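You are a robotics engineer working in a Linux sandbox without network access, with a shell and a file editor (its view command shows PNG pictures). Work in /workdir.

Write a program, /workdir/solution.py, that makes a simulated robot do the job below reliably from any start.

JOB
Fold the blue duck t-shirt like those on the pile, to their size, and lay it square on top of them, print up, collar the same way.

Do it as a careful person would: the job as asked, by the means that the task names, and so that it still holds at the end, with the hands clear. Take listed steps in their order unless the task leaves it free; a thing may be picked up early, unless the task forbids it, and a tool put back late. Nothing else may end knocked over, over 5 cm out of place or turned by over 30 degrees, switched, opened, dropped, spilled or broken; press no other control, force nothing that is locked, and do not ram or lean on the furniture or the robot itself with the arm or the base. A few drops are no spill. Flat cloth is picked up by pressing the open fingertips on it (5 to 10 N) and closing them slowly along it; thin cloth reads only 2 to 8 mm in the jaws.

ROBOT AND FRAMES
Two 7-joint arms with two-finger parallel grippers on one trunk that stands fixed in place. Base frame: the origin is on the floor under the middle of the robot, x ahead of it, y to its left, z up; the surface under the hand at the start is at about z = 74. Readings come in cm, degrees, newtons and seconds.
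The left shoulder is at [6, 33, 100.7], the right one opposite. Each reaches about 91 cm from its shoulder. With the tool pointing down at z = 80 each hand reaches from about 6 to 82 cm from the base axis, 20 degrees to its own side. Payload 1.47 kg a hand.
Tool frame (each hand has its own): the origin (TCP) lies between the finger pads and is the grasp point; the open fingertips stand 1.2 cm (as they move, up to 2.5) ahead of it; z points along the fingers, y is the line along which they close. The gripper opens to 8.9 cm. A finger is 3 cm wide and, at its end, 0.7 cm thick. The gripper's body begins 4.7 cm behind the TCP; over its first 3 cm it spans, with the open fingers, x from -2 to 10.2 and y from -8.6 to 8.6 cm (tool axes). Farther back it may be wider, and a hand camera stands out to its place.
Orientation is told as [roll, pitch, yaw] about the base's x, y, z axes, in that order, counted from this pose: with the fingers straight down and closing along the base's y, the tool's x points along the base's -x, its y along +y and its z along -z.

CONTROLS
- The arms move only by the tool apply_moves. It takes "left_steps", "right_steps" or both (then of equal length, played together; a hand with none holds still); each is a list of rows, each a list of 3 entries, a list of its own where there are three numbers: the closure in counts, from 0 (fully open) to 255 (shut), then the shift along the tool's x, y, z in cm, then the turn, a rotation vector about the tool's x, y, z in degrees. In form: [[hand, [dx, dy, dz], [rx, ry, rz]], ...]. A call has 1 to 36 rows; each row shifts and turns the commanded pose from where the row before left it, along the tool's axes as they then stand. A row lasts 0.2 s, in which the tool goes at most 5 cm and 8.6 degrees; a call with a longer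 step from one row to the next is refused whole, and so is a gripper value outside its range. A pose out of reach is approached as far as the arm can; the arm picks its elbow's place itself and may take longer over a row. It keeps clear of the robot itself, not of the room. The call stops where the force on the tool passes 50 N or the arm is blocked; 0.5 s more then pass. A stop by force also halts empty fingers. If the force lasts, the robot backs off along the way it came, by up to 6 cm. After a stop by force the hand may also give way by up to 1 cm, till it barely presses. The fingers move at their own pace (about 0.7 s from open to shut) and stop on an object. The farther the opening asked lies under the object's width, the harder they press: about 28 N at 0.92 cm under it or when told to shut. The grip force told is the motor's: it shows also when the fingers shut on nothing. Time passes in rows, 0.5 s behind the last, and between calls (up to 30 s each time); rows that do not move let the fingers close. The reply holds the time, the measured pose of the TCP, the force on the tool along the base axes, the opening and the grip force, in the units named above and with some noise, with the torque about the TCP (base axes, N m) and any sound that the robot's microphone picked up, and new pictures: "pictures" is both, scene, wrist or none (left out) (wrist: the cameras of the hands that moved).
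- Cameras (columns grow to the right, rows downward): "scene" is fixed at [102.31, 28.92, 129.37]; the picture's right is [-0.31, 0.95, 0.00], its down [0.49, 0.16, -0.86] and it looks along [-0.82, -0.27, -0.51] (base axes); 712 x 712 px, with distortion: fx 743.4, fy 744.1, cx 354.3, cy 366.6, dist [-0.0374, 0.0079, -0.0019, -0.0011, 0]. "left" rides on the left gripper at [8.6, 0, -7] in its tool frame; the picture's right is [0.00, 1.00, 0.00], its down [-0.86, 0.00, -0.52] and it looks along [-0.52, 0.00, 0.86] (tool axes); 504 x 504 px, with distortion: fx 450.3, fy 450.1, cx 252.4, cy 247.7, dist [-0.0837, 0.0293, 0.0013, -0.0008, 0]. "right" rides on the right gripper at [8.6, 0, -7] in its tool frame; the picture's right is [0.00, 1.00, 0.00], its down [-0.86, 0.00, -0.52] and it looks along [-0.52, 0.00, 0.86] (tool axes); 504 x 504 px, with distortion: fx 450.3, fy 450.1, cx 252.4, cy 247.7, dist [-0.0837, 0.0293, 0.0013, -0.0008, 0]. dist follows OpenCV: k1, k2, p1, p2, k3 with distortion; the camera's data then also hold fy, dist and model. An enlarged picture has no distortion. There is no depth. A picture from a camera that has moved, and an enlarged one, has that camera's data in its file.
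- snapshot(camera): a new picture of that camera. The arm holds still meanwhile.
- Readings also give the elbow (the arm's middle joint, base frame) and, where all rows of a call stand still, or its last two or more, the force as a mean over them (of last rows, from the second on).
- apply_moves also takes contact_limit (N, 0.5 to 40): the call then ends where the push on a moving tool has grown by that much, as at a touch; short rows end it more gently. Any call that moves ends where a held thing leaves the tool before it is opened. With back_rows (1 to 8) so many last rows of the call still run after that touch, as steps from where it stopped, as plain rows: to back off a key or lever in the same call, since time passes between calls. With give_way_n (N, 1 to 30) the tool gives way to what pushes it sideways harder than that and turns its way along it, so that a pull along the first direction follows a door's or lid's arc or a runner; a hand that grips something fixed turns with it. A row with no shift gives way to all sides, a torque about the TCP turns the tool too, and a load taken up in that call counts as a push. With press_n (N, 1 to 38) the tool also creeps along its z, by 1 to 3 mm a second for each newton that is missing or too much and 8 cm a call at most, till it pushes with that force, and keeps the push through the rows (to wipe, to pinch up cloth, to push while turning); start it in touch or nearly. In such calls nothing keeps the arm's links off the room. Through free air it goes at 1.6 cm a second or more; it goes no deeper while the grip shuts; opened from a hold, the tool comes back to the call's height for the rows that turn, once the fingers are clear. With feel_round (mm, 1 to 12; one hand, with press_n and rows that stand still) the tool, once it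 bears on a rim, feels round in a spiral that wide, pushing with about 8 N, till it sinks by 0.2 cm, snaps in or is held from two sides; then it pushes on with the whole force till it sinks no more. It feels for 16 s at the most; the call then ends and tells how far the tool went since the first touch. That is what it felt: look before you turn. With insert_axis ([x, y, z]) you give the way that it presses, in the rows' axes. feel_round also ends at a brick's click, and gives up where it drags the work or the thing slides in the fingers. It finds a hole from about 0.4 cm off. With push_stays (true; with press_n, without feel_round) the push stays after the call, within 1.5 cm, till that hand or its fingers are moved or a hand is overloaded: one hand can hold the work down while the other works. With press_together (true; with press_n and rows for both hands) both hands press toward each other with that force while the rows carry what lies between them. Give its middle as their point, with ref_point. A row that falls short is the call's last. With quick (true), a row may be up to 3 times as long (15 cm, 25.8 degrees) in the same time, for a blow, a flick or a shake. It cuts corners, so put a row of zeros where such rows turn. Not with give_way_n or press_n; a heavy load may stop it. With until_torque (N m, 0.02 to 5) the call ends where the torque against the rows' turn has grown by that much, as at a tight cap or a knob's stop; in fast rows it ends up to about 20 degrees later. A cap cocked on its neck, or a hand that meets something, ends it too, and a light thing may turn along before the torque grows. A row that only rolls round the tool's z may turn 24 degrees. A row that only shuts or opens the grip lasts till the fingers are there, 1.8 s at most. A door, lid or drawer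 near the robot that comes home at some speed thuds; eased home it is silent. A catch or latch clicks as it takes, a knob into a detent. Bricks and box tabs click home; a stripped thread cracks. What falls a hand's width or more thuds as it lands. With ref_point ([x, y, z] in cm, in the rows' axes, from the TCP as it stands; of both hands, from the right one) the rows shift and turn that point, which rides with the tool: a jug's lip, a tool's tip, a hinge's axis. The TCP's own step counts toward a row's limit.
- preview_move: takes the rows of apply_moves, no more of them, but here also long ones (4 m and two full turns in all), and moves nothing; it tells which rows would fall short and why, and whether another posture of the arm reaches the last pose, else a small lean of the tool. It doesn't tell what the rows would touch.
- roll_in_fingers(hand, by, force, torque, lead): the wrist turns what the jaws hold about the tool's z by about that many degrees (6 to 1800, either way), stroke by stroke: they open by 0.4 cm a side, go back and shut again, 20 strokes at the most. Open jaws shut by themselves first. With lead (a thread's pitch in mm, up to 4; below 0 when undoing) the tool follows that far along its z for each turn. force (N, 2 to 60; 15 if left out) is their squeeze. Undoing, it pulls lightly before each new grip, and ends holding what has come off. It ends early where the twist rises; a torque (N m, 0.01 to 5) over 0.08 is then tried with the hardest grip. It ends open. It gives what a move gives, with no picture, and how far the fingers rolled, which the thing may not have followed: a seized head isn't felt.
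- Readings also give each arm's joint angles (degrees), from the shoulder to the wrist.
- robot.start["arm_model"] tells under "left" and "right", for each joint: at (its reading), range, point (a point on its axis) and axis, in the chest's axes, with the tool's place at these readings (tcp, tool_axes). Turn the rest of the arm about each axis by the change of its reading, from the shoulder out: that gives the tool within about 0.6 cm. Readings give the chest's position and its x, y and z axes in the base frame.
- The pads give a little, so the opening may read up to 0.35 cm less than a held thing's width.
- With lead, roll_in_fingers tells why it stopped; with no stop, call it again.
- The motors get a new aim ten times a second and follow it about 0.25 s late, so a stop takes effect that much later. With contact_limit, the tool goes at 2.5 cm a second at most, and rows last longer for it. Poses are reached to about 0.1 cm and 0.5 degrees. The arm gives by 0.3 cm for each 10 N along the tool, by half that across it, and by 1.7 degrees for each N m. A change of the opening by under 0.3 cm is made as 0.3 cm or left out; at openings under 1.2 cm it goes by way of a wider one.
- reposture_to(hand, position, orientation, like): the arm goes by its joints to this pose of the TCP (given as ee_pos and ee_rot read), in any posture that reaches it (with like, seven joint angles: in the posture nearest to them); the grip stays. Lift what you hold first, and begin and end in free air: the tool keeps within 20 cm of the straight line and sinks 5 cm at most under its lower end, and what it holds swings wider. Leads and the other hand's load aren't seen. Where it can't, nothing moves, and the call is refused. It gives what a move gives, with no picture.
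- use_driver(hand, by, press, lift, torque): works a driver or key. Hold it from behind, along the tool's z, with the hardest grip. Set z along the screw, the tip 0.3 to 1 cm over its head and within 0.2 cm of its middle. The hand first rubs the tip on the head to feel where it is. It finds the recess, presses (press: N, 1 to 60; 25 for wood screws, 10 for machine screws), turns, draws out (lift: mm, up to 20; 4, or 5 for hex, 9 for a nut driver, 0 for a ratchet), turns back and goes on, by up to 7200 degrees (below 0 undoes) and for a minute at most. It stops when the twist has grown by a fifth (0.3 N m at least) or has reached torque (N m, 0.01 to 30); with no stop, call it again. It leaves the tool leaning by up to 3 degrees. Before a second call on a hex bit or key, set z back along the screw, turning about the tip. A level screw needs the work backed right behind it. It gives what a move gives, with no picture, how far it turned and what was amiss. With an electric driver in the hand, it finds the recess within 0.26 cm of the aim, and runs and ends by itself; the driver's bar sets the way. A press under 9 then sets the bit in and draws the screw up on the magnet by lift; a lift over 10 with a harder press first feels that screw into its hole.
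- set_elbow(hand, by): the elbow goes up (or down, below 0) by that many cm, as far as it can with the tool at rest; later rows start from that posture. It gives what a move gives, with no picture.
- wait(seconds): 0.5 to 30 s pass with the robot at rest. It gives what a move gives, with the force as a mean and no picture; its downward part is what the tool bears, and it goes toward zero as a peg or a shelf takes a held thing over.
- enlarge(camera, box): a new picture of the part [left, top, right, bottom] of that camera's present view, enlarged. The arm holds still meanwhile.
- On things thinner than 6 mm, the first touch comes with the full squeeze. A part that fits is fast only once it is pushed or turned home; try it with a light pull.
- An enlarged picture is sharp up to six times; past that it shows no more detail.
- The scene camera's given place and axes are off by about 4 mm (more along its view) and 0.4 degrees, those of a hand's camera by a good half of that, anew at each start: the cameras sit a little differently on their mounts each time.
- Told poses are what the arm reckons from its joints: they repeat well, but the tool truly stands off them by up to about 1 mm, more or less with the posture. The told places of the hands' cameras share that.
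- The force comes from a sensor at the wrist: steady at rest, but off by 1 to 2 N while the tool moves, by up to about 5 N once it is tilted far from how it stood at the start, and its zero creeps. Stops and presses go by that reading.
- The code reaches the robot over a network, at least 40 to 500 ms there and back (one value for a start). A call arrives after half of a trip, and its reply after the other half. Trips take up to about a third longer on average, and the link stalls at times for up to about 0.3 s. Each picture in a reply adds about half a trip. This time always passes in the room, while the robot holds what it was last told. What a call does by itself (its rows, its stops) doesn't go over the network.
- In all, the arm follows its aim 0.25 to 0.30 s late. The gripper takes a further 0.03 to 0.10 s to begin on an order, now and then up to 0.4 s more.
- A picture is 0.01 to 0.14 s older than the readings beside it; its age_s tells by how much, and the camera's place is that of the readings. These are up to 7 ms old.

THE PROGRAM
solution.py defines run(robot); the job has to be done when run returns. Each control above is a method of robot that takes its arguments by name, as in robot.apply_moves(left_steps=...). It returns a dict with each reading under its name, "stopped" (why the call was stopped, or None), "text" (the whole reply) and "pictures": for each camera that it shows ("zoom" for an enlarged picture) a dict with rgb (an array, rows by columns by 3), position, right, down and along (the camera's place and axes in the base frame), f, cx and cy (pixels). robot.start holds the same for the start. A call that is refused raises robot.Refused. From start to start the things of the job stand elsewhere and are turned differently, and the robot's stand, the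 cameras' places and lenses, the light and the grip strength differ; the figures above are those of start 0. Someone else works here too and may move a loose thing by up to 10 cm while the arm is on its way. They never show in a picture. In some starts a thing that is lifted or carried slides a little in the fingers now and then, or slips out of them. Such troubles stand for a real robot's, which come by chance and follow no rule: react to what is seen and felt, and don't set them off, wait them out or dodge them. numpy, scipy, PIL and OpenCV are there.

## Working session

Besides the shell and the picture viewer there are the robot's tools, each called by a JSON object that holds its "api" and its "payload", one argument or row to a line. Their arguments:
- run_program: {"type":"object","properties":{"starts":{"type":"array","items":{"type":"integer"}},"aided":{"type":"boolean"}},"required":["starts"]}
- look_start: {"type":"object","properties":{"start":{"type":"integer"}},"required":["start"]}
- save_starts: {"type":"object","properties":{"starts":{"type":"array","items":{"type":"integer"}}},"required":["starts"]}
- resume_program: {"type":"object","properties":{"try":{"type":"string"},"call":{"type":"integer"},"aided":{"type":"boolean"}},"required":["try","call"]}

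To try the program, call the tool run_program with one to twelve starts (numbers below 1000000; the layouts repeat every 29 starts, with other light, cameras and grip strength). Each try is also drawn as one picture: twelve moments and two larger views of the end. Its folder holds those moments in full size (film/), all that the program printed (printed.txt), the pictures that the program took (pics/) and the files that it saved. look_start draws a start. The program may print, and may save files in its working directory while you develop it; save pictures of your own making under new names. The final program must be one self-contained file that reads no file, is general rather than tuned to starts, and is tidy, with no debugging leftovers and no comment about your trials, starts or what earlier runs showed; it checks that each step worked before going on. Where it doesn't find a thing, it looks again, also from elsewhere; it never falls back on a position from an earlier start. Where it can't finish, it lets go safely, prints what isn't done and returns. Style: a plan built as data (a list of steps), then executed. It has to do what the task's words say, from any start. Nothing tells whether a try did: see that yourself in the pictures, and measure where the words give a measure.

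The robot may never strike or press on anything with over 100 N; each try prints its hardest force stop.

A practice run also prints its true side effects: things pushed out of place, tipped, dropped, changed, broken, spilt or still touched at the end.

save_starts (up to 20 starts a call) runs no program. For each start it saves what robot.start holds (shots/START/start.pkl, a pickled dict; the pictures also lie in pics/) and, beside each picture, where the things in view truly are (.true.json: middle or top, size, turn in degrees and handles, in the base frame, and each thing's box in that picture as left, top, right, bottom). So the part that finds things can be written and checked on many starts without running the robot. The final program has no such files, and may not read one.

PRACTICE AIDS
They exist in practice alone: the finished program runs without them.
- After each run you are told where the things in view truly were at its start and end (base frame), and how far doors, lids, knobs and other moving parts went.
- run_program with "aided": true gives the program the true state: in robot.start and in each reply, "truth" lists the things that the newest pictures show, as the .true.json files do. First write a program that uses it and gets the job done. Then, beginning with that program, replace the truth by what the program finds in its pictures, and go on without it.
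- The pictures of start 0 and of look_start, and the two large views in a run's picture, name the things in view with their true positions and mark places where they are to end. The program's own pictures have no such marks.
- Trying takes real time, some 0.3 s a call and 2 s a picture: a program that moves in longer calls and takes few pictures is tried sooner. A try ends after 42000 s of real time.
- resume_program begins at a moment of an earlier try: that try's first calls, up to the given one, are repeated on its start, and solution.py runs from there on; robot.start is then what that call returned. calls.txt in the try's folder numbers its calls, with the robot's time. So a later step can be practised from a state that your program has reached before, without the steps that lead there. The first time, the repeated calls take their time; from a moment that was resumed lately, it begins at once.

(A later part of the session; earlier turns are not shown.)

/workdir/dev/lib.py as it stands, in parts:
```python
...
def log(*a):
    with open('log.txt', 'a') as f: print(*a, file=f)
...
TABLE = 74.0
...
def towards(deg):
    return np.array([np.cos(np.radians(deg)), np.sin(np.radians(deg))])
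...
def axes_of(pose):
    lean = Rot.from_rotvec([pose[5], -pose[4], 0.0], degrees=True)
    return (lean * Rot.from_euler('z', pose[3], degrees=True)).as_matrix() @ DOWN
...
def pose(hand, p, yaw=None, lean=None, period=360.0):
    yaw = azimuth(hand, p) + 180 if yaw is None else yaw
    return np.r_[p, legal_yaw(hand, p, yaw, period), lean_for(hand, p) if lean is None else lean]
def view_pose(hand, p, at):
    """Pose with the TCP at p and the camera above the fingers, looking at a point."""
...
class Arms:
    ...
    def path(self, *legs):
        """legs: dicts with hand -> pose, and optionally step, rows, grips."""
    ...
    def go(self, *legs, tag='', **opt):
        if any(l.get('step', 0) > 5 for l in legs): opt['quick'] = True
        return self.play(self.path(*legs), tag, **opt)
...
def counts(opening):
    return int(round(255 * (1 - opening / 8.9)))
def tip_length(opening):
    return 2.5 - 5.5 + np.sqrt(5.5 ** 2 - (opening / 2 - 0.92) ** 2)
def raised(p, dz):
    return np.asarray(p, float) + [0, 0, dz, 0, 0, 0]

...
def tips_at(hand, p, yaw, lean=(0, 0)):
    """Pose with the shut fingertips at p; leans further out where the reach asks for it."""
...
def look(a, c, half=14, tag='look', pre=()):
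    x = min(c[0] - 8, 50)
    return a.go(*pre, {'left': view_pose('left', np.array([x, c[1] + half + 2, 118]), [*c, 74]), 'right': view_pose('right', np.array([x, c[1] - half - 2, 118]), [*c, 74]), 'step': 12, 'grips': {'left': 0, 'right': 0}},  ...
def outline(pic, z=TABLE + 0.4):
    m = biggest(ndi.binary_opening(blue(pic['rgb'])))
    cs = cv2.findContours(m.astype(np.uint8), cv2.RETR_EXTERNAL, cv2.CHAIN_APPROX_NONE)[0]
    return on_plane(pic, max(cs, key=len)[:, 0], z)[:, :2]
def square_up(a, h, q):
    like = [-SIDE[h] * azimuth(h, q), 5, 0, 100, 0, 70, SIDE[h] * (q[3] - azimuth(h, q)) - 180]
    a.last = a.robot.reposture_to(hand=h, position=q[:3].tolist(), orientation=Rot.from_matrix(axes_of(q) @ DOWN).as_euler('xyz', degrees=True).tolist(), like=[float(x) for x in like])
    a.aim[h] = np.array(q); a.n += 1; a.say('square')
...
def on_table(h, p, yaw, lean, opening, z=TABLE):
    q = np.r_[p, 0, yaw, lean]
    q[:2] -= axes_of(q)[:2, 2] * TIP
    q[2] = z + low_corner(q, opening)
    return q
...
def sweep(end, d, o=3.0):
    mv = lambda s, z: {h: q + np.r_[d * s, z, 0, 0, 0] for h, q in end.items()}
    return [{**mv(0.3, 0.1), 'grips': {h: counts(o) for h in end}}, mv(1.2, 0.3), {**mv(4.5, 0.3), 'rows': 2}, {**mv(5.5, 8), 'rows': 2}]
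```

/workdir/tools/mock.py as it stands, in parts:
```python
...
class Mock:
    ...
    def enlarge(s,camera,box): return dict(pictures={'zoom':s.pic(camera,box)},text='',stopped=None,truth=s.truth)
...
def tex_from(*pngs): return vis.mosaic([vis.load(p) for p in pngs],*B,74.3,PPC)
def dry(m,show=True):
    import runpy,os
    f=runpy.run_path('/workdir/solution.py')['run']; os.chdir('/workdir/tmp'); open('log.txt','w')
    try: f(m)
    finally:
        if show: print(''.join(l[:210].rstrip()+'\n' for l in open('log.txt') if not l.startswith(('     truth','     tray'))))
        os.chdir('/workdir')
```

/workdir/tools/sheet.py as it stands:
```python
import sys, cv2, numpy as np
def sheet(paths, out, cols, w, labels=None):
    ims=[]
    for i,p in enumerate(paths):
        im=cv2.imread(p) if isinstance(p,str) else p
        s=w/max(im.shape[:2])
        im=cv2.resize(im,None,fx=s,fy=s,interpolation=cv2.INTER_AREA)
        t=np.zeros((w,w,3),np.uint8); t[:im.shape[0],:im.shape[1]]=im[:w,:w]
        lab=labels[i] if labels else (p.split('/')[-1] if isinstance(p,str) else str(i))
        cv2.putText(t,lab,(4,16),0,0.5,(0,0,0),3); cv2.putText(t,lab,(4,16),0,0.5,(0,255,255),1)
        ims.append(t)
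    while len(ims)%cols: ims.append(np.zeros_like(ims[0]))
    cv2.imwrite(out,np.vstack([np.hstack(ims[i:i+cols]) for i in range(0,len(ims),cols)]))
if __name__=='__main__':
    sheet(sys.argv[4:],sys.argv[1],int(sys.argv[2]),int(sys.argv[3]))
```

View /workdir/tmp/a.png

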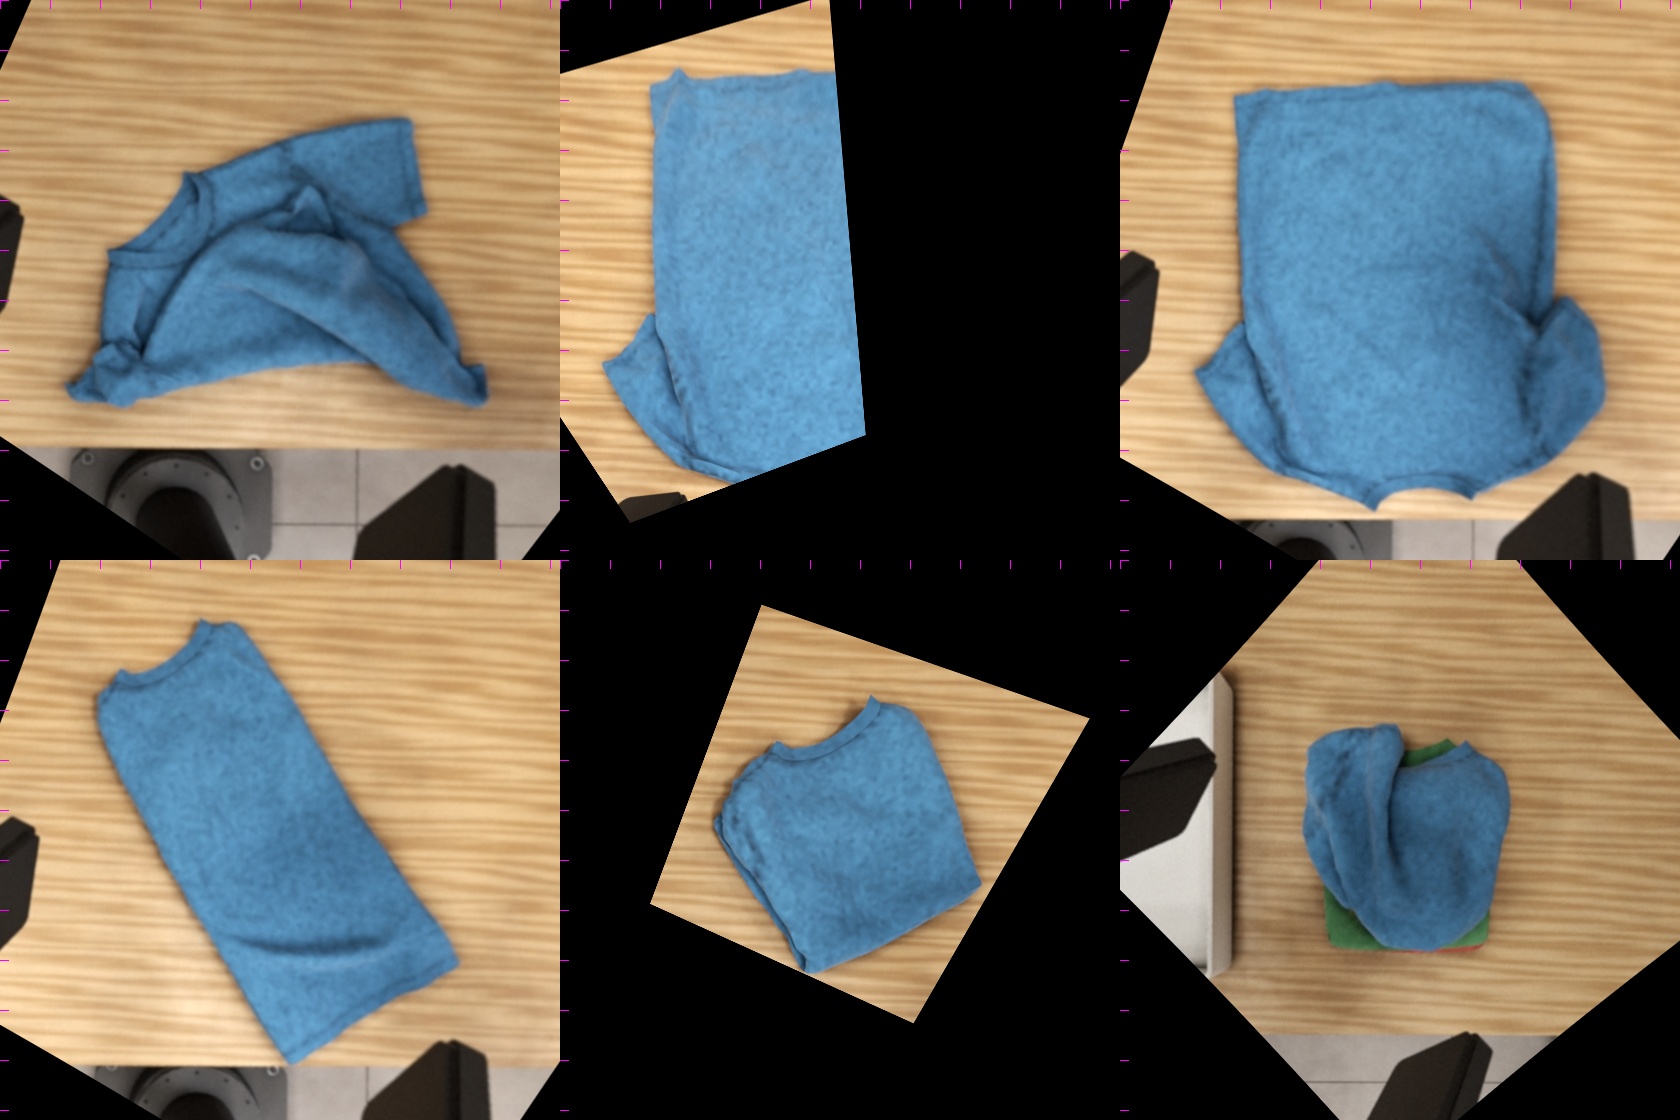

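View /workdir/tmp/b.png

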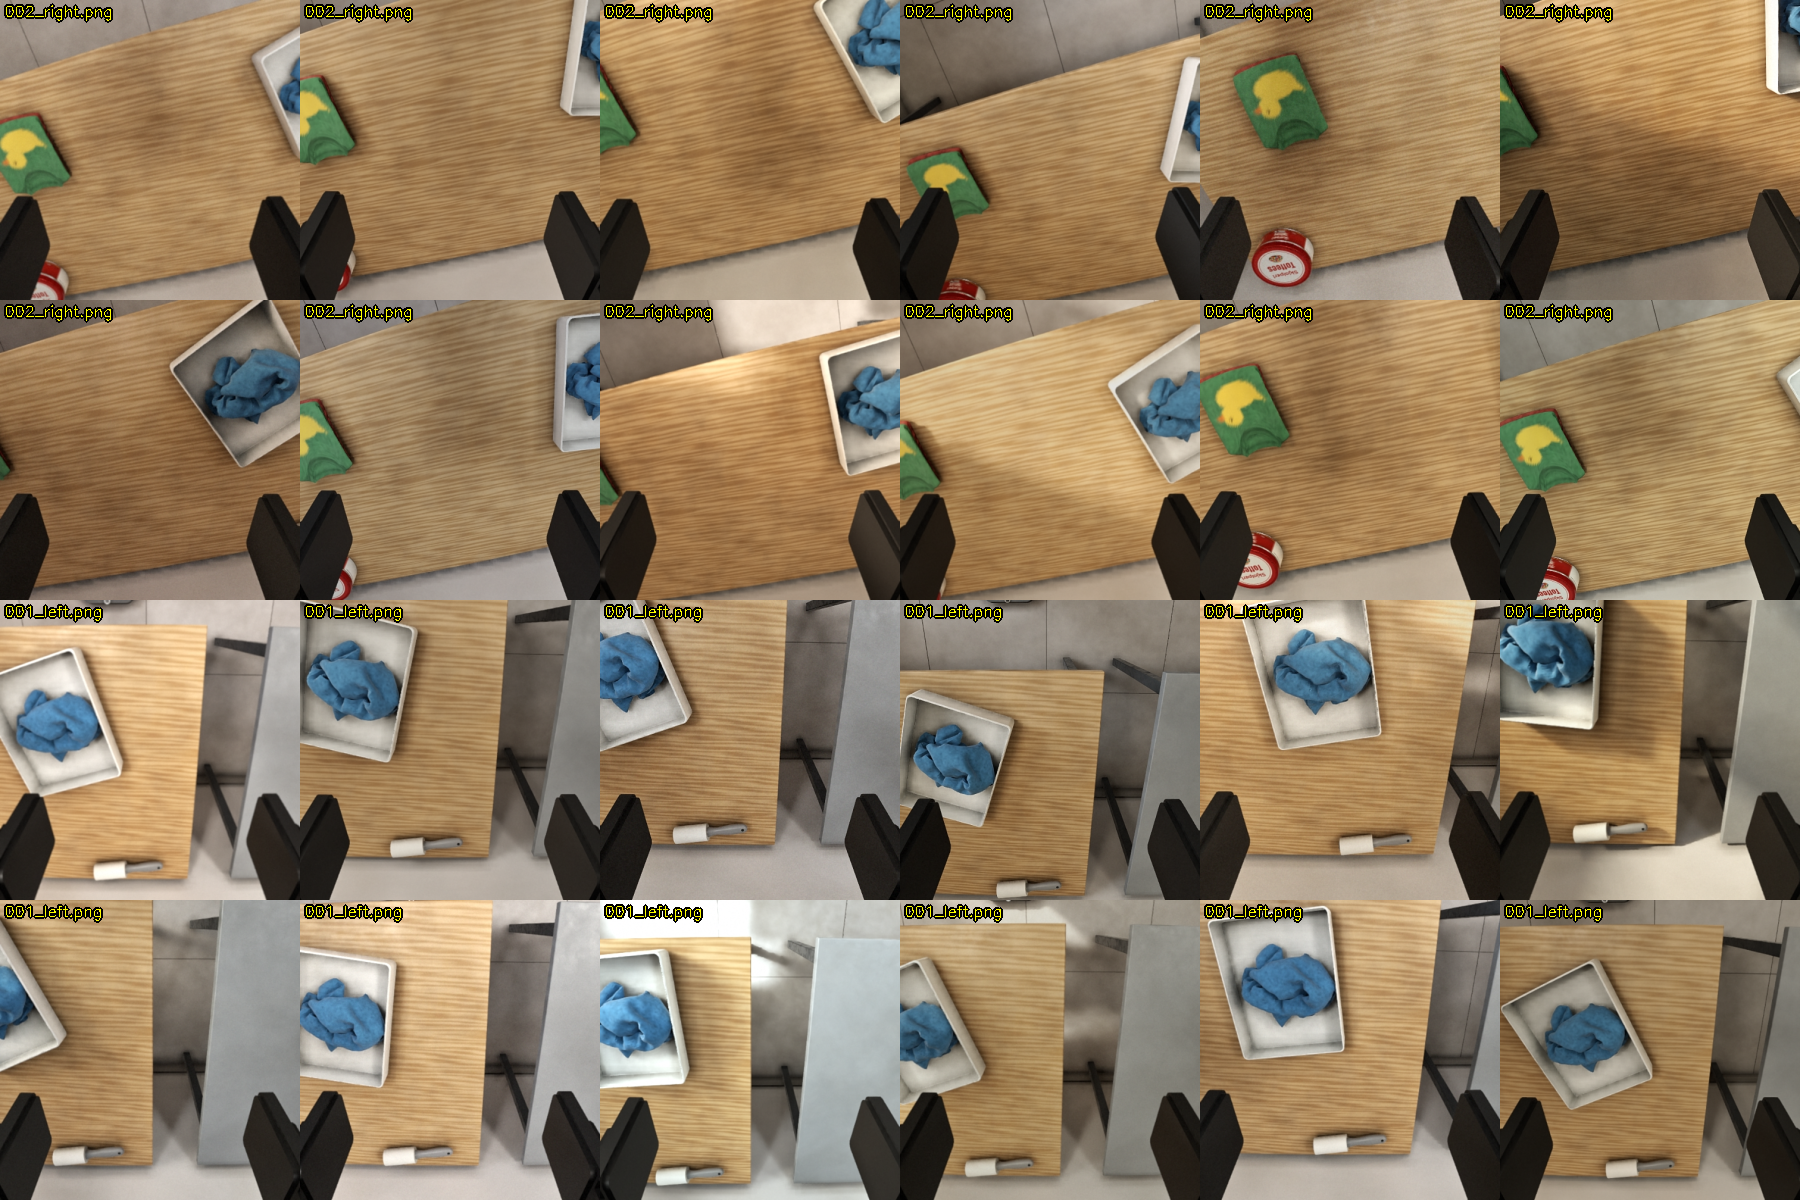

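```bash
cd /workdir; cat > dev/e7.py <<'E'
def run(robot):
    a = Arms(robot)
    h = 'right'
    def corner_of(pic, psi):
        Q = outline(pic, TABLE + 1.2)
        best = min(((np.ptp(Q @ towards(p)) * np.ptp(Q @ towards(p + 90)), p) for p in np.arange(psi - 20, psi + 20, 1.0)))
        p = best[1]; V, U = towards(p), towards(p + 90)
        log('packet', p, np.ptp(Q @ V), np.ptp(Q @ U), cv2.contourArea(Q.astype('f')) / best[0])
        return Q[np.argmin(Q @ towards(p + 42))], p
    def lean(D, th, side): return towards(D) * th + towards(D - 90) * side
    def scoop(K, D, s, o, th=22, side=10):
        q = on_table(h, np.zeros(2), D - 270, lean(D, th, side), o, TABLE + 0.05); R = axes_of(q)
        q[:2] = K + towards(D) * s - R[:2, 2] * tip_length(o) + towards(D) * (o / 2) * np.cos(np.radians(th))
        return q
    def at(K, D, s, z, th=10, side=10):
        return tips_at(h, [*(K + towards(D) * s), z], D - 270, lean(D, th, side))
    def pick(K, D):
        a.go({h: raised(scoop(K, D, -1.5, 6), 8), 'step': 12, 'grips': {h: counts(6)}, 'left': view_pose('left', np.array([48, 34, 100.]), [62, -3, 86])}, tag='to scoop')
        a.go({h: raised(scoop(K, D, -1.2, 6), 1)}, {h: scoop(K, D, -0.8, 6), 'rows': 2}, *[{h: scoop(K, D, -0.8 + 4.2 * t, 6 * (1 - t)), 'grips': {h: counts(6 * (1 - t))}} for t in (0.25, 0.5, 0.75, 1)], {'left': a.aim['left']}, tag='shut', pictures='both')
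        a.go({h: at(K, D, 8, 84, 18), 'step': 3.5}, {h: at(K, D, 22, 104, 0), 'step': 4}, {'left': a.aim['left']}, tag='hang', pictures='both')
    def lay(K, D, z, pre=()):
        end = at(K, D, 3.4, z + 1.2, 35)
        a.go(*pre, {h: at(K, D, 28, z + 26, 0)}, {h: at(K, D, 24, z + 22, 5), 'step': 3}, {h: at(K, D, 7, z + 4, 28), 'step': 3.5}, {h: end, 'rows': 2}, *sweep({h: end}, -towards(D)), tag='lay')
    square_up(a, 'left', pose('left', [48, 30, 108], 180, lean=np.array([10, -10.])))
    K, psi = np.array([59.6, -12.1]), 26
    pick(K, psi + 42)
    K = np.array([54.0, -16.0]); psi = 20
    lay(K, psi + 42, 74)
    r = look(a, K + towards(psi + 42) * 14, half=12)
    robot.enlarge(camera='right', box=[130, 110, 370, 350])
    K, psi = corner_of(r['pictures']['right'], psi)
    pick(K, psi + 42)
    K = np.array([43.1, -93.3])
    lay(K, 42, 78.3, [{h: at(np.array([58., -40]), 50, 0, 112, 0)}, {h: at(K, 42, 28, 110, 0)}])
    a.go({h: view_pose(h, np.array([48, -78, 112]), [54, -83.5, 80]), 'grips': {h: 0}, 'step': 8}, tag='off', pictures='wrist')
    robot.enlarge(camera='right', box=[100, 100, 400, 400])
E
cat dev/lib.py dev/e7.py > solution.py; cat > tmp/d7.py <<'E'
import sys; sys.path.insert(0,'/workdir/tools')
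import mock
m=mock.Mock(1,tex=mock.tex_from('/workdir/runs/014_start1/pics/052_right.png'),q={'left':[84,-54,-46,131,-55,46,37],'right':[11,-30,10,132,29,31,-22]})
mock.dry(m)
E
python3 tmp/d7.py
```

```text
#1 square t=2.5 real=0  L [48.0 30.0 108.0] F[0.0 0.0 0.0] o=8.9 j[  2 -20  -2 121  10  69  -3] R [50.2 -12.4 118.0] F[0.0 0.0 0.0] o=8.9 j[ 11 -30  10 132  29  31 -22]
#2 to scoop t=4.2 real=0  L [48.0 34.0 100.0] F[0.0 0.0 0.0] o=8.9 j[ 32 -23 -62 152  83  62 -91] R [59.5 -11.5 85.5] F[0.0 0.0 0.0] o=6.0 j[  6  18  15 123  16  18  27]
#3 shut t=6.9 real=0  L [48.0 34.0 100.0] F[0.0 0.0 0.0] o=8.9 j[ 32 -23 -62 152  83  62 -91] R [60.1 -9.6 76.7] F[0.0 0.0 0.0] o=0.4 j[  9  32  14 120  16   7  26]
#4 hang t=10.2 real=0  L [48.0 34.0 100.0] F[0.0 0.0 0.0] o=8.9 j[ 32 -23 -62 152  83  62 -91] R [66.8 8.0 106.2] F[0.0 0.0 0.0] o=0.4 j[39 37 -4 58 -8 62 60]
#5 lay t=14.9 real=0  L [48.0 34.0 100.0] F[0.0 0.0 0.0] o=8.9 j[ 32 -23 -62 152  83  62 -91] R [52.0 -18.9 85.2] F[0.0 0.0 0.0] o=3.0 j[-69  23  83 149  23  -2  12]
#6 look t=16.4 real=1  L [50.0 10.4 118.0] F[0.0 0.0 0.0] o=8.9 j[  8 -28  13 128  31  36 -23] R [50.0 -17.6 118.0] F[0.0 0.0 0.0] o=8.9 j[-131   37  153  132   -9   36    6]
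     WARN fast joint 48 row 0
packet 30.0 22.998402997504385 22.647953288664826 0.8524165868131011
#7 to scoop t=17.9 real=1  L [48.0 34.0 100.0] F[0.0 0.0 0.0] o=8.9 j[ 37 -28 -67 152  81  57 -90] R [59.5 -11.5 85.5] F[0.0 0.0 0.0] o=6.0 j[-119  -24  138  119   55   31   -4]
#8 shut t=20.6 real=1  L [48.0 34.0 100.0] F[0.0 0.0 0.0] o=8.9 j[ 37 -28 -67 152  81  57 -90] R [60.0 -9.6 76.7] F[0.0 0.0 0.0] o=0.4 j[-127  -36  148  114   72   26  -15]
#9 hang t=23.9 real=1  L [48.0 34.0 100.0] F[0.0 0.0 0.0] o=8.9 j[ 37 -28 -67 152  81  57 -90] R [65.5 8.6 106.2] F[0.0 0.0 0.0] o=0.4 j[-116  -46  127   57   31   68   41]
#10 lay t=32.0 real=1  L [48.0 34.0 100.0] F[0.0 0.0 0.0] o=8.9 j[ 37 -28 -67 152  81  57 -90] R [42.2 -93.5 81.8] F[0.0 0.0 0.0] o=3.0 j[-175  -86   89   86  113  117  -59]
     WARN right joint 1 at -175 row 18
     WARN right SHORT 35.4 row 35 at [ 42. -94.  82.]
#11 lay t=33.5 real=1  L [48.0 34.0 100.0] F[0.0 0.0 0.0] o=8.9 j[ 37 -28 -67 152  81  57 -90] R [40.2 -95.3 89.5] F[0.0 0.0 0.0] o=3.0 j[-175  -74   89   84  101  119  -61]
     WARN right joint 1 at -175 row 0
     WARN right SHORT 38.4 row 2 at [ 40. -95.  89.]
#12 off t=35.2 real=1  L [48.0 34.0 100.0] F[0.0 0.0 0.0] o=8.9 j[ 37 -28 -67 152  81  57 -90] R [48.0 -78.0 112.0] F[0.0 0.0 0.0] o=8.9 j[-156  -58   70  103   81   71  -42]
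     WARN right joint 1 at -175 row 0
     WARN right SHORT 26.5 row 0 at [ 42. -91.  95.]
```

```bash
cd /workdir; cat tools/kin.py; python3 - <<'E'
s=open('dev/e7.py').read()
s=s.replace("K = np.array([54.0, -16.0]); psi = 20","K = np.array([60.0, -20.0]); psi = 35")
s=s.replace("    def pick(K, D):\n","    def pick(K, D):\n        square_up(a, h, raised(scoop(K, D, -1.5, 6), 20))\n")
open('dev/e7.py','w').write(s)
E
cat dev/lib.py dev/e7.py > solution.py; python3 tmp/d7.py
```

```text
import numpy as np, pickle
from scipy.spatial.transform import Rotation as Rot
def rot(w,a):
    K=np.array([[0,-w[2],w[1]],[w[2],0,-w[0]],[-w[1],w[0],0]]); return np.eye(3)+np.sin(a)*K+(1-np.cos(a))*K@K
class Chain:
    def __init__(s,m):
        s.at=np.radians(m['at']); s.rng=np.radians(m['range']); s.P=np.array(m['point'])+[0,0,100.7]; s.W=np.array(m['axis']); s.W/=np.linalg.norm(s.W,axis=1)[:,None]
        s.tcp=np.array(m['tcp'])+[0,0,100.7]; s.R0=Rot.from_matrix(np.array(m['tool_axes']).T).as_matrix()
    def fk(s,q):
        R=np.eye(3); t=np.zeros(3); P=[];W=[]
        for i in range(7):
            P.append(R@s.P[i]+t); W.append(R@s.W[i])
            r=rot(s.W[i],q[i]-s.at[i]); t=R@(s.P[i]-r@s.P[i])+t; R=R@r
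        p=R@s.tcp+t; P=np.array(P); W=np.array(W)
        return p,R@s.R0,np.vstack([np.cross(W,p-P).T/100,W.T]),P
    def ik(s,q,p,R,w=np.ones(7),lam=1e-3,it=30,bias=None):
        q=q.copy()
        for k in range(it):
            a,A,J,_=s.fk(q)
            e=np.r_[(p-a)/100,Rot.from_matrix(R@A.T).as_rotvec()]
            if np.abs(e).max()<2e-4 and k: break
            Jw=J*w; G=w[:,None]*Jw.T@np.linalg.inv(Jw@Jw.T+lam**2*np.eye(6))
            d=G@e
            if bias is not None: d+=(np.eye(7)-G@J)@bias(q,k)
            q=np.clip(q+d*min(1,0.3/max(np.abs(d).max(),1e-9)),s.rng[:,0],s.rng[:,1])
        return q,np.linalg.norm(e[:3])*100,np.degrees(np.linalg.norm(e[3:]))
#1 square t=2.5 real=0  L [48.0 30.0 108.0] F[0.0 0.0 0.0] o=8.9 j[  2 -20  -2 121  10  69  -3] R [50.2 -12.4 118.0] F[0.0 0.0 0.0] o=8.9 j[ 11 -30  10 132  29  31 -22]
#2 square t=5.0 real=0  L [48.0 30.0 108.0] F[0.0 0.0 0.0] o=8.9 j[  2 -20  -2 121  10  69  -3] R [59.5 -11.5 97.5] F[0.0 0.0 0.0] o=8.9 j[ 20   6   0 116  16  36  30]
#3 to scoop t=6.7 real=0  L [48.0 34.0 100.0] F[0.0 0.0 0.0] o=8.9 j[ 32 -23 -62 152  83  62 -91] R [59.5 -11.5 85.5] F[0.0 0.0 0.0] o=6.0 j[ 18  17   3 123  25  19  21]
#4 shut t=9.4 real=0  L [48.0 34.0 100.0] F[0.0 0.0 0.0] o=8.9 j[ 32 -23 -62 152  83  62 -91] R [60.1 -9.6 76.7] F[0.0 0.0 0.0] o=0.4 j[ 17  31   8 119  31   8  15]
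#5 hang t=12.7 real=0  L [48.0 34.0 100.0] F[0.0 0.0 0.0] o=8.9 j[ 32 -23 -62 152  83  62 -91] R [66.8 8.0 106.2] F[0.0 0.0 0.0] o=0.4 j[ 45  38 -15  58   1  62  57]
#6 lay t=17.6 real=0  L [48.0 34.0 100.0] F[0.0 0.0 0.0] o=8.9 j[ 32 -23 -62 152  83  62 -91] R [58.8 -23.3 85.2] F[0.0 0.0 0.0] o=3.0 j[-12  15  16 126  57  32 -32]
#7 look t=19.1 real=1  L [50.0 7.6 118.0] F[0.0 0.0 0.0] o=8.9 j[  8 -27  17 128  32  31 -24] R [50.0 -20.4 118.0] F[0.0 0.0 0.0] o=8.9 j[-12 -36  17 133  43  43 -32]
packet 29.0 23.057025469474567 22.557611599076008 0.8527597302453404
#8 square t=21.6 real=1  L [50.0 7.6 118.0] F[0.0 0.0 0.0] o=8.9 j[  8 -27  17 128  32  31 -24] R [59.6 -11.6 97.5] F[0.0 0.0 0.0] o=8.9 j[ 19   7   0 115  18  38  26]
#9 to scoop t=23.1 real=1  L [48.0 34.0 100.0] F[0.0 0.0 0.0] o=8.9 j[ 38 -30 -68 152  80  55 -90] R [59.6 -11.6 85.5] F[0.0 0.0 0.0] o=6.0 j[ 18  18   3 122  27  21  16]
#10 shut t=25.8 real=1  L [48.0 34.0 100.0] F[0.0 0.0 0.0] o=8.9 j[ 38 -30 -68 152  80  55 -90] R [60.2 -9.6 76.7] F[0.0 0.0 0.0] o=0.4 j[ 16  31   8 118  33  10  10]
#11 hang t=29.1 real=1  L [48.0 34.0 100.0] F[0.0 0.0 0.0] o=8.9 j[ 38 -30 -68 152  80  55 -90] R [66.0 8.4 106.2] F[0.0 0.0 0.0] o=0.4 j[ 46  36 -15  62   0  60  55]
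#12 lay t=37.2 real=1  L [48.0 34.0 100.0] F[0.0 0.0 0.0] o=8.9 j[ 38 -30 -68 152  80  55 -90] R [42.2 -93.5 81.8] F[0.0 0.0 0.0] o=3.0 j[-62  63 -19  52  55  78 -41]
#13 lay t=38.7 real=1  L [48.0 34.0 100.0] F[0.0 0.0 0.0] o=8.9 j[ 38 -30 -68 152  80  55 -90] R [40.2 -95.3 89.5] F[0.0 0.0 0.0] o=3.0 j[-66  64 -19  38  53  89 -34]
#14 off t=40.4 real=1  L [48.0 34.0 100.0] F[0.0 0.0 0.0] o=8.9 j[ 38 -30 -68 152  80  55 -90] R [48.0 -78.0 112.0] F[0.0 0.0 0.0] o=8.9 j[-13   0 -34 109   2  33  -2]
```

{"api": "resume_program", "payload": {
  "try": "014_start1",
  "call": 35,
  "aided": true
}}

```text
start 1: the program ran to its end; ended at 181 s after 16 calls; force stops 0; side effects: none; picture: runs/015_start1/film.png
truly, at the start (base frame, cm): blue duck t-shirt middle [56.1, -3.5, 77.5], its own corners (two of the hem, then the upper outer ends) [[60.1, -5.2, 74.6], [54.3, -5.8, 74.5], [48.8, -9.0, 74.5], [59.7, 1.4, 74.5]], the middle of its top edge [50.2, -3.7, 76.6], 20% lying open; washing tray middle [56.3, -4.6, 77.2], turned -73.0 degrees
truly, at the end (base frame, cm): blue duck t-shirt middle [53.6, -80.4, 79.6], its own corners (two of the hem, then the upper outer ends) [[59.0, -82.8, 79.9], [57.9, -75.6, 78.3], [61.4, -72.9, 74.1], [56.5, -78.0, 82.2]], the middle of its top edge [61.1, -83.9, 79.3], 27% lying open; folded green t-shirt middle [54.1, -83.5, 77.1], turned -89.0 degrees; folded red t-shirt middle [54.0, -84.3, 75.0], turned -91.0 degrees
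```

```bash
cd /workdir; ls runs/015_start1/pics | grep png | tr '\n' ' '; cut -c1-230 runs/015_start1/log.txt
```

```text
055_zoom.png 060_left.png 060_right.png 060_scene.png 061_left.png 061_right.png 061_scene.png 063_left.png 063_right.png 065_zoom.png 068_left.png 068_right.png 068_scene.png 069_left.png 069_right.png 069_scene.png 073_right.png 074_zoom.png #1 square t=137.2 real=1057  L [48.0 30.0 108.0] F[-0.1 0.4 0.7] o=8.88 j[ -2 -19   1 121  11  69  -4] R [50.0 -12.0 118.0] F[0.1 -1.3 0.0] o=8.88 j[ 11 -30  10 132  29  31 -22]
#2 square t=139.3 real=1062  L [48.0 30.0 108.0] F[0.0 0.1 0.4] o=8.88 j[ -2 -20   1 121  11  69  -4] R [59.5 -11.5 97.5] F[0.0 -0.2 0.4] o=8.88 j[ 42   7 -23 116  21  37  27]
#3 to scoop t=141.0 real=1067  L [48.0 34.0 100.0] F[-0.1 0.0 -0.8] o=8.88 j[ 22 -18 -54 152  86  67 -91] R [59.5 -11.5 85.5] F[0.1 -0.5 0.3] o=6.0 j[ 36  18 -15 122  38  22  12]
#4 shut t=143.7 real=1101  L [48.0 34.0 100.0] F[-0.3 0.4 0.1] o=8.88 j[ 22 -18 -54 152  86  67 -91] R [60.3 -9.6 77.0] F[-0.4 -1.3 6.1] o=0.6 j[ 32  31  -7 117  52  14   0]
     truth [[76.3, -1.2, 74.3], [68.1, 12.6, 75.1], [68.2, 5.9, 75.2], [66.7, 5.1, 75.7]] [74.4, 2.9, 74.7] 0.3 77.8
     tray [56.2, -52.0, 77.2] -90.0 0
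#5 hang t=147.4 real=1193  L [48.0 34.0 100.0] F[0.0 0.7 -0.2] o=8.88 j[ 22 -18 -54 152  86  67 -91] R [66.9 8.0 106.2] F[-0.2 -0.4 -0.2] o=0.52 j[ 54  40 -30  58  12  62  52]
     truth [[70.3, 2.7, 84.8], [60.2, 5.1, 74.7], [64.2, 10.9, 74.2], [68.8, 12.0, 87.8]] [70.7, 5.9, 86.5] 0.14 105.6
#6 lay t=152.8 real=1312  L [48.0 34.0 100.0] F[0.2 0.3 -0.1] o=8.88 j[ 22 -18 -54 152  86  67 -91] R [58.8 -23.4 85.1] F[0.2 -0.9 0.4] o=3.0 j[ 12  15 -10 125  64  37 -36]
#7 look t=155.2 real=1323  L [50.0 7.8 117.9] F[0.3 0.0 -0.1] o=8.88 j[  6 -27  19 129  34  31 -25] R [50.0 -20.4 117.9] F[-0.1 -1.1 0.4] o=8.84 j[ 10 -35   2 135  26  36 -20]
     truth [[67.2, -2.1, 74.4], [59.6, 2.1, 74.1], [60.5, 8.0, 74.1], [60.6, 0.2, 77.6]] [68.6, -0.4, 75.0] 0.28 79.3
packet 43.0 21.70574023098895 23.872944435301516 0.7655897945647381
#8 square t=158.6 real=1332  L [50.0 7.8 117.9] F[0.3 0.6 0.0] o=8.88 j[  6 -27  19 129  34  31 -25] R [60.2 -18.1 97.5] F[-0.2 -0.2 0.0] o=8.84 j[ -2   7  12 113  24  47   0]
#9 to scoop t=160.3 real=1337  L [48.0 34.2 99.9] F[-0.3 0.3 0.0] o=8.88 j[ 24 -18 -56 151  85  67 -91] R [60.0 -18.2 85.5] F[0.2 -0.5 0.2] o=5.96 j[ -2  18  14 120  29  30  -8]
#10 shut t=163.8 real=1399  L [47.9 34.0 100.0] F[0.0 0.5 0.1] o=8.88 j[ 24 -18 -56 152  85  67 -91] R [60.3 -16.1 77.1] F[-0.6 -0.2 4.6] o=0.6 j[ -1  30  17 119  33  18 -14]
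     truth [[67.2, -2.1, 74.5], [59.6, 2.1, 74.1], [60.5, 7.9, 74.1], [60.5, -0.1, 77.7]] [68.5, -0.7, 75.2] 0.27 79.7
     tray [56.2, -52.0, 77.2] -90.0 0
#11 hang t=167.4 real=1504  L [48.0 34.0 100.0] F[0.1 0.2 -0.3] o=8.88 j[ 24 -18 -56 152  85  67 -91] R [61.8 3.2 106.4] F[-0.2 0.0 -0.3] o=0.52 j[34 34  2 58 -8 80 42]
     truth [[64.1, 1.2, 84.3], [55.9, 0.3, 75.7], [58.5, 4.3, 75.4], [60.6, 6.4, 88.2]] [64.8, 2.9, 86.8] 0.11 105.7
#12 lay t=175.9 real=1938  L [48.0 34.0 100.0] F[0.0 0.3 0.2] o=8.88 j[ 24 -18 -56 152  86  67 -91] R [41.0 -94.6 81.8] F[0.7 -1.0 0.4] o=3.0 j[-68  65  -8  47  45  77 -38]
#13 lay t=177.9 real=1949  L [48.0 34.0 100.0] F[0.2 0.4 -0.1] o=8.88 j[ 24 -18 -56 152  86  67 -91] R [40.3 -95.3 89.4] F[0.4 -0.8 0.0] o=3.0 j[-70  64  -8  38  44  86 -32]
#14 off t=179.9 real=1959  L [48.0 34.1 100.0] F[0.1 0.6 0.1] o=8.88 j[ 24 -18 -56 152  85  67 -91] R [48.0 -78.0 112.0] F[0.4 -0.4 -0.1] o=8.84 j[-31   0 -16 108   2  33  -2]
     truth [[59.0, -82.8, 79.9], [57.9, -75.6, 78.3], [61.4, -72.9, 74.1], [56.5, -78.0, 82.2]] [61.1, -83.9, 79.3] 0.27 83.5
```

```bash
cd /workdir; P=runs/015_start1/pics; python3 tools/sheet.py tmp/a.png 4 440 $P/060_left.png $P/060_right.png $P/061_left.png $P/061_scene.png $P/065_zoom.png $P/069_left.png $P/069_scene.png $P/074_zoom.png
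```

```text
(no output)
```

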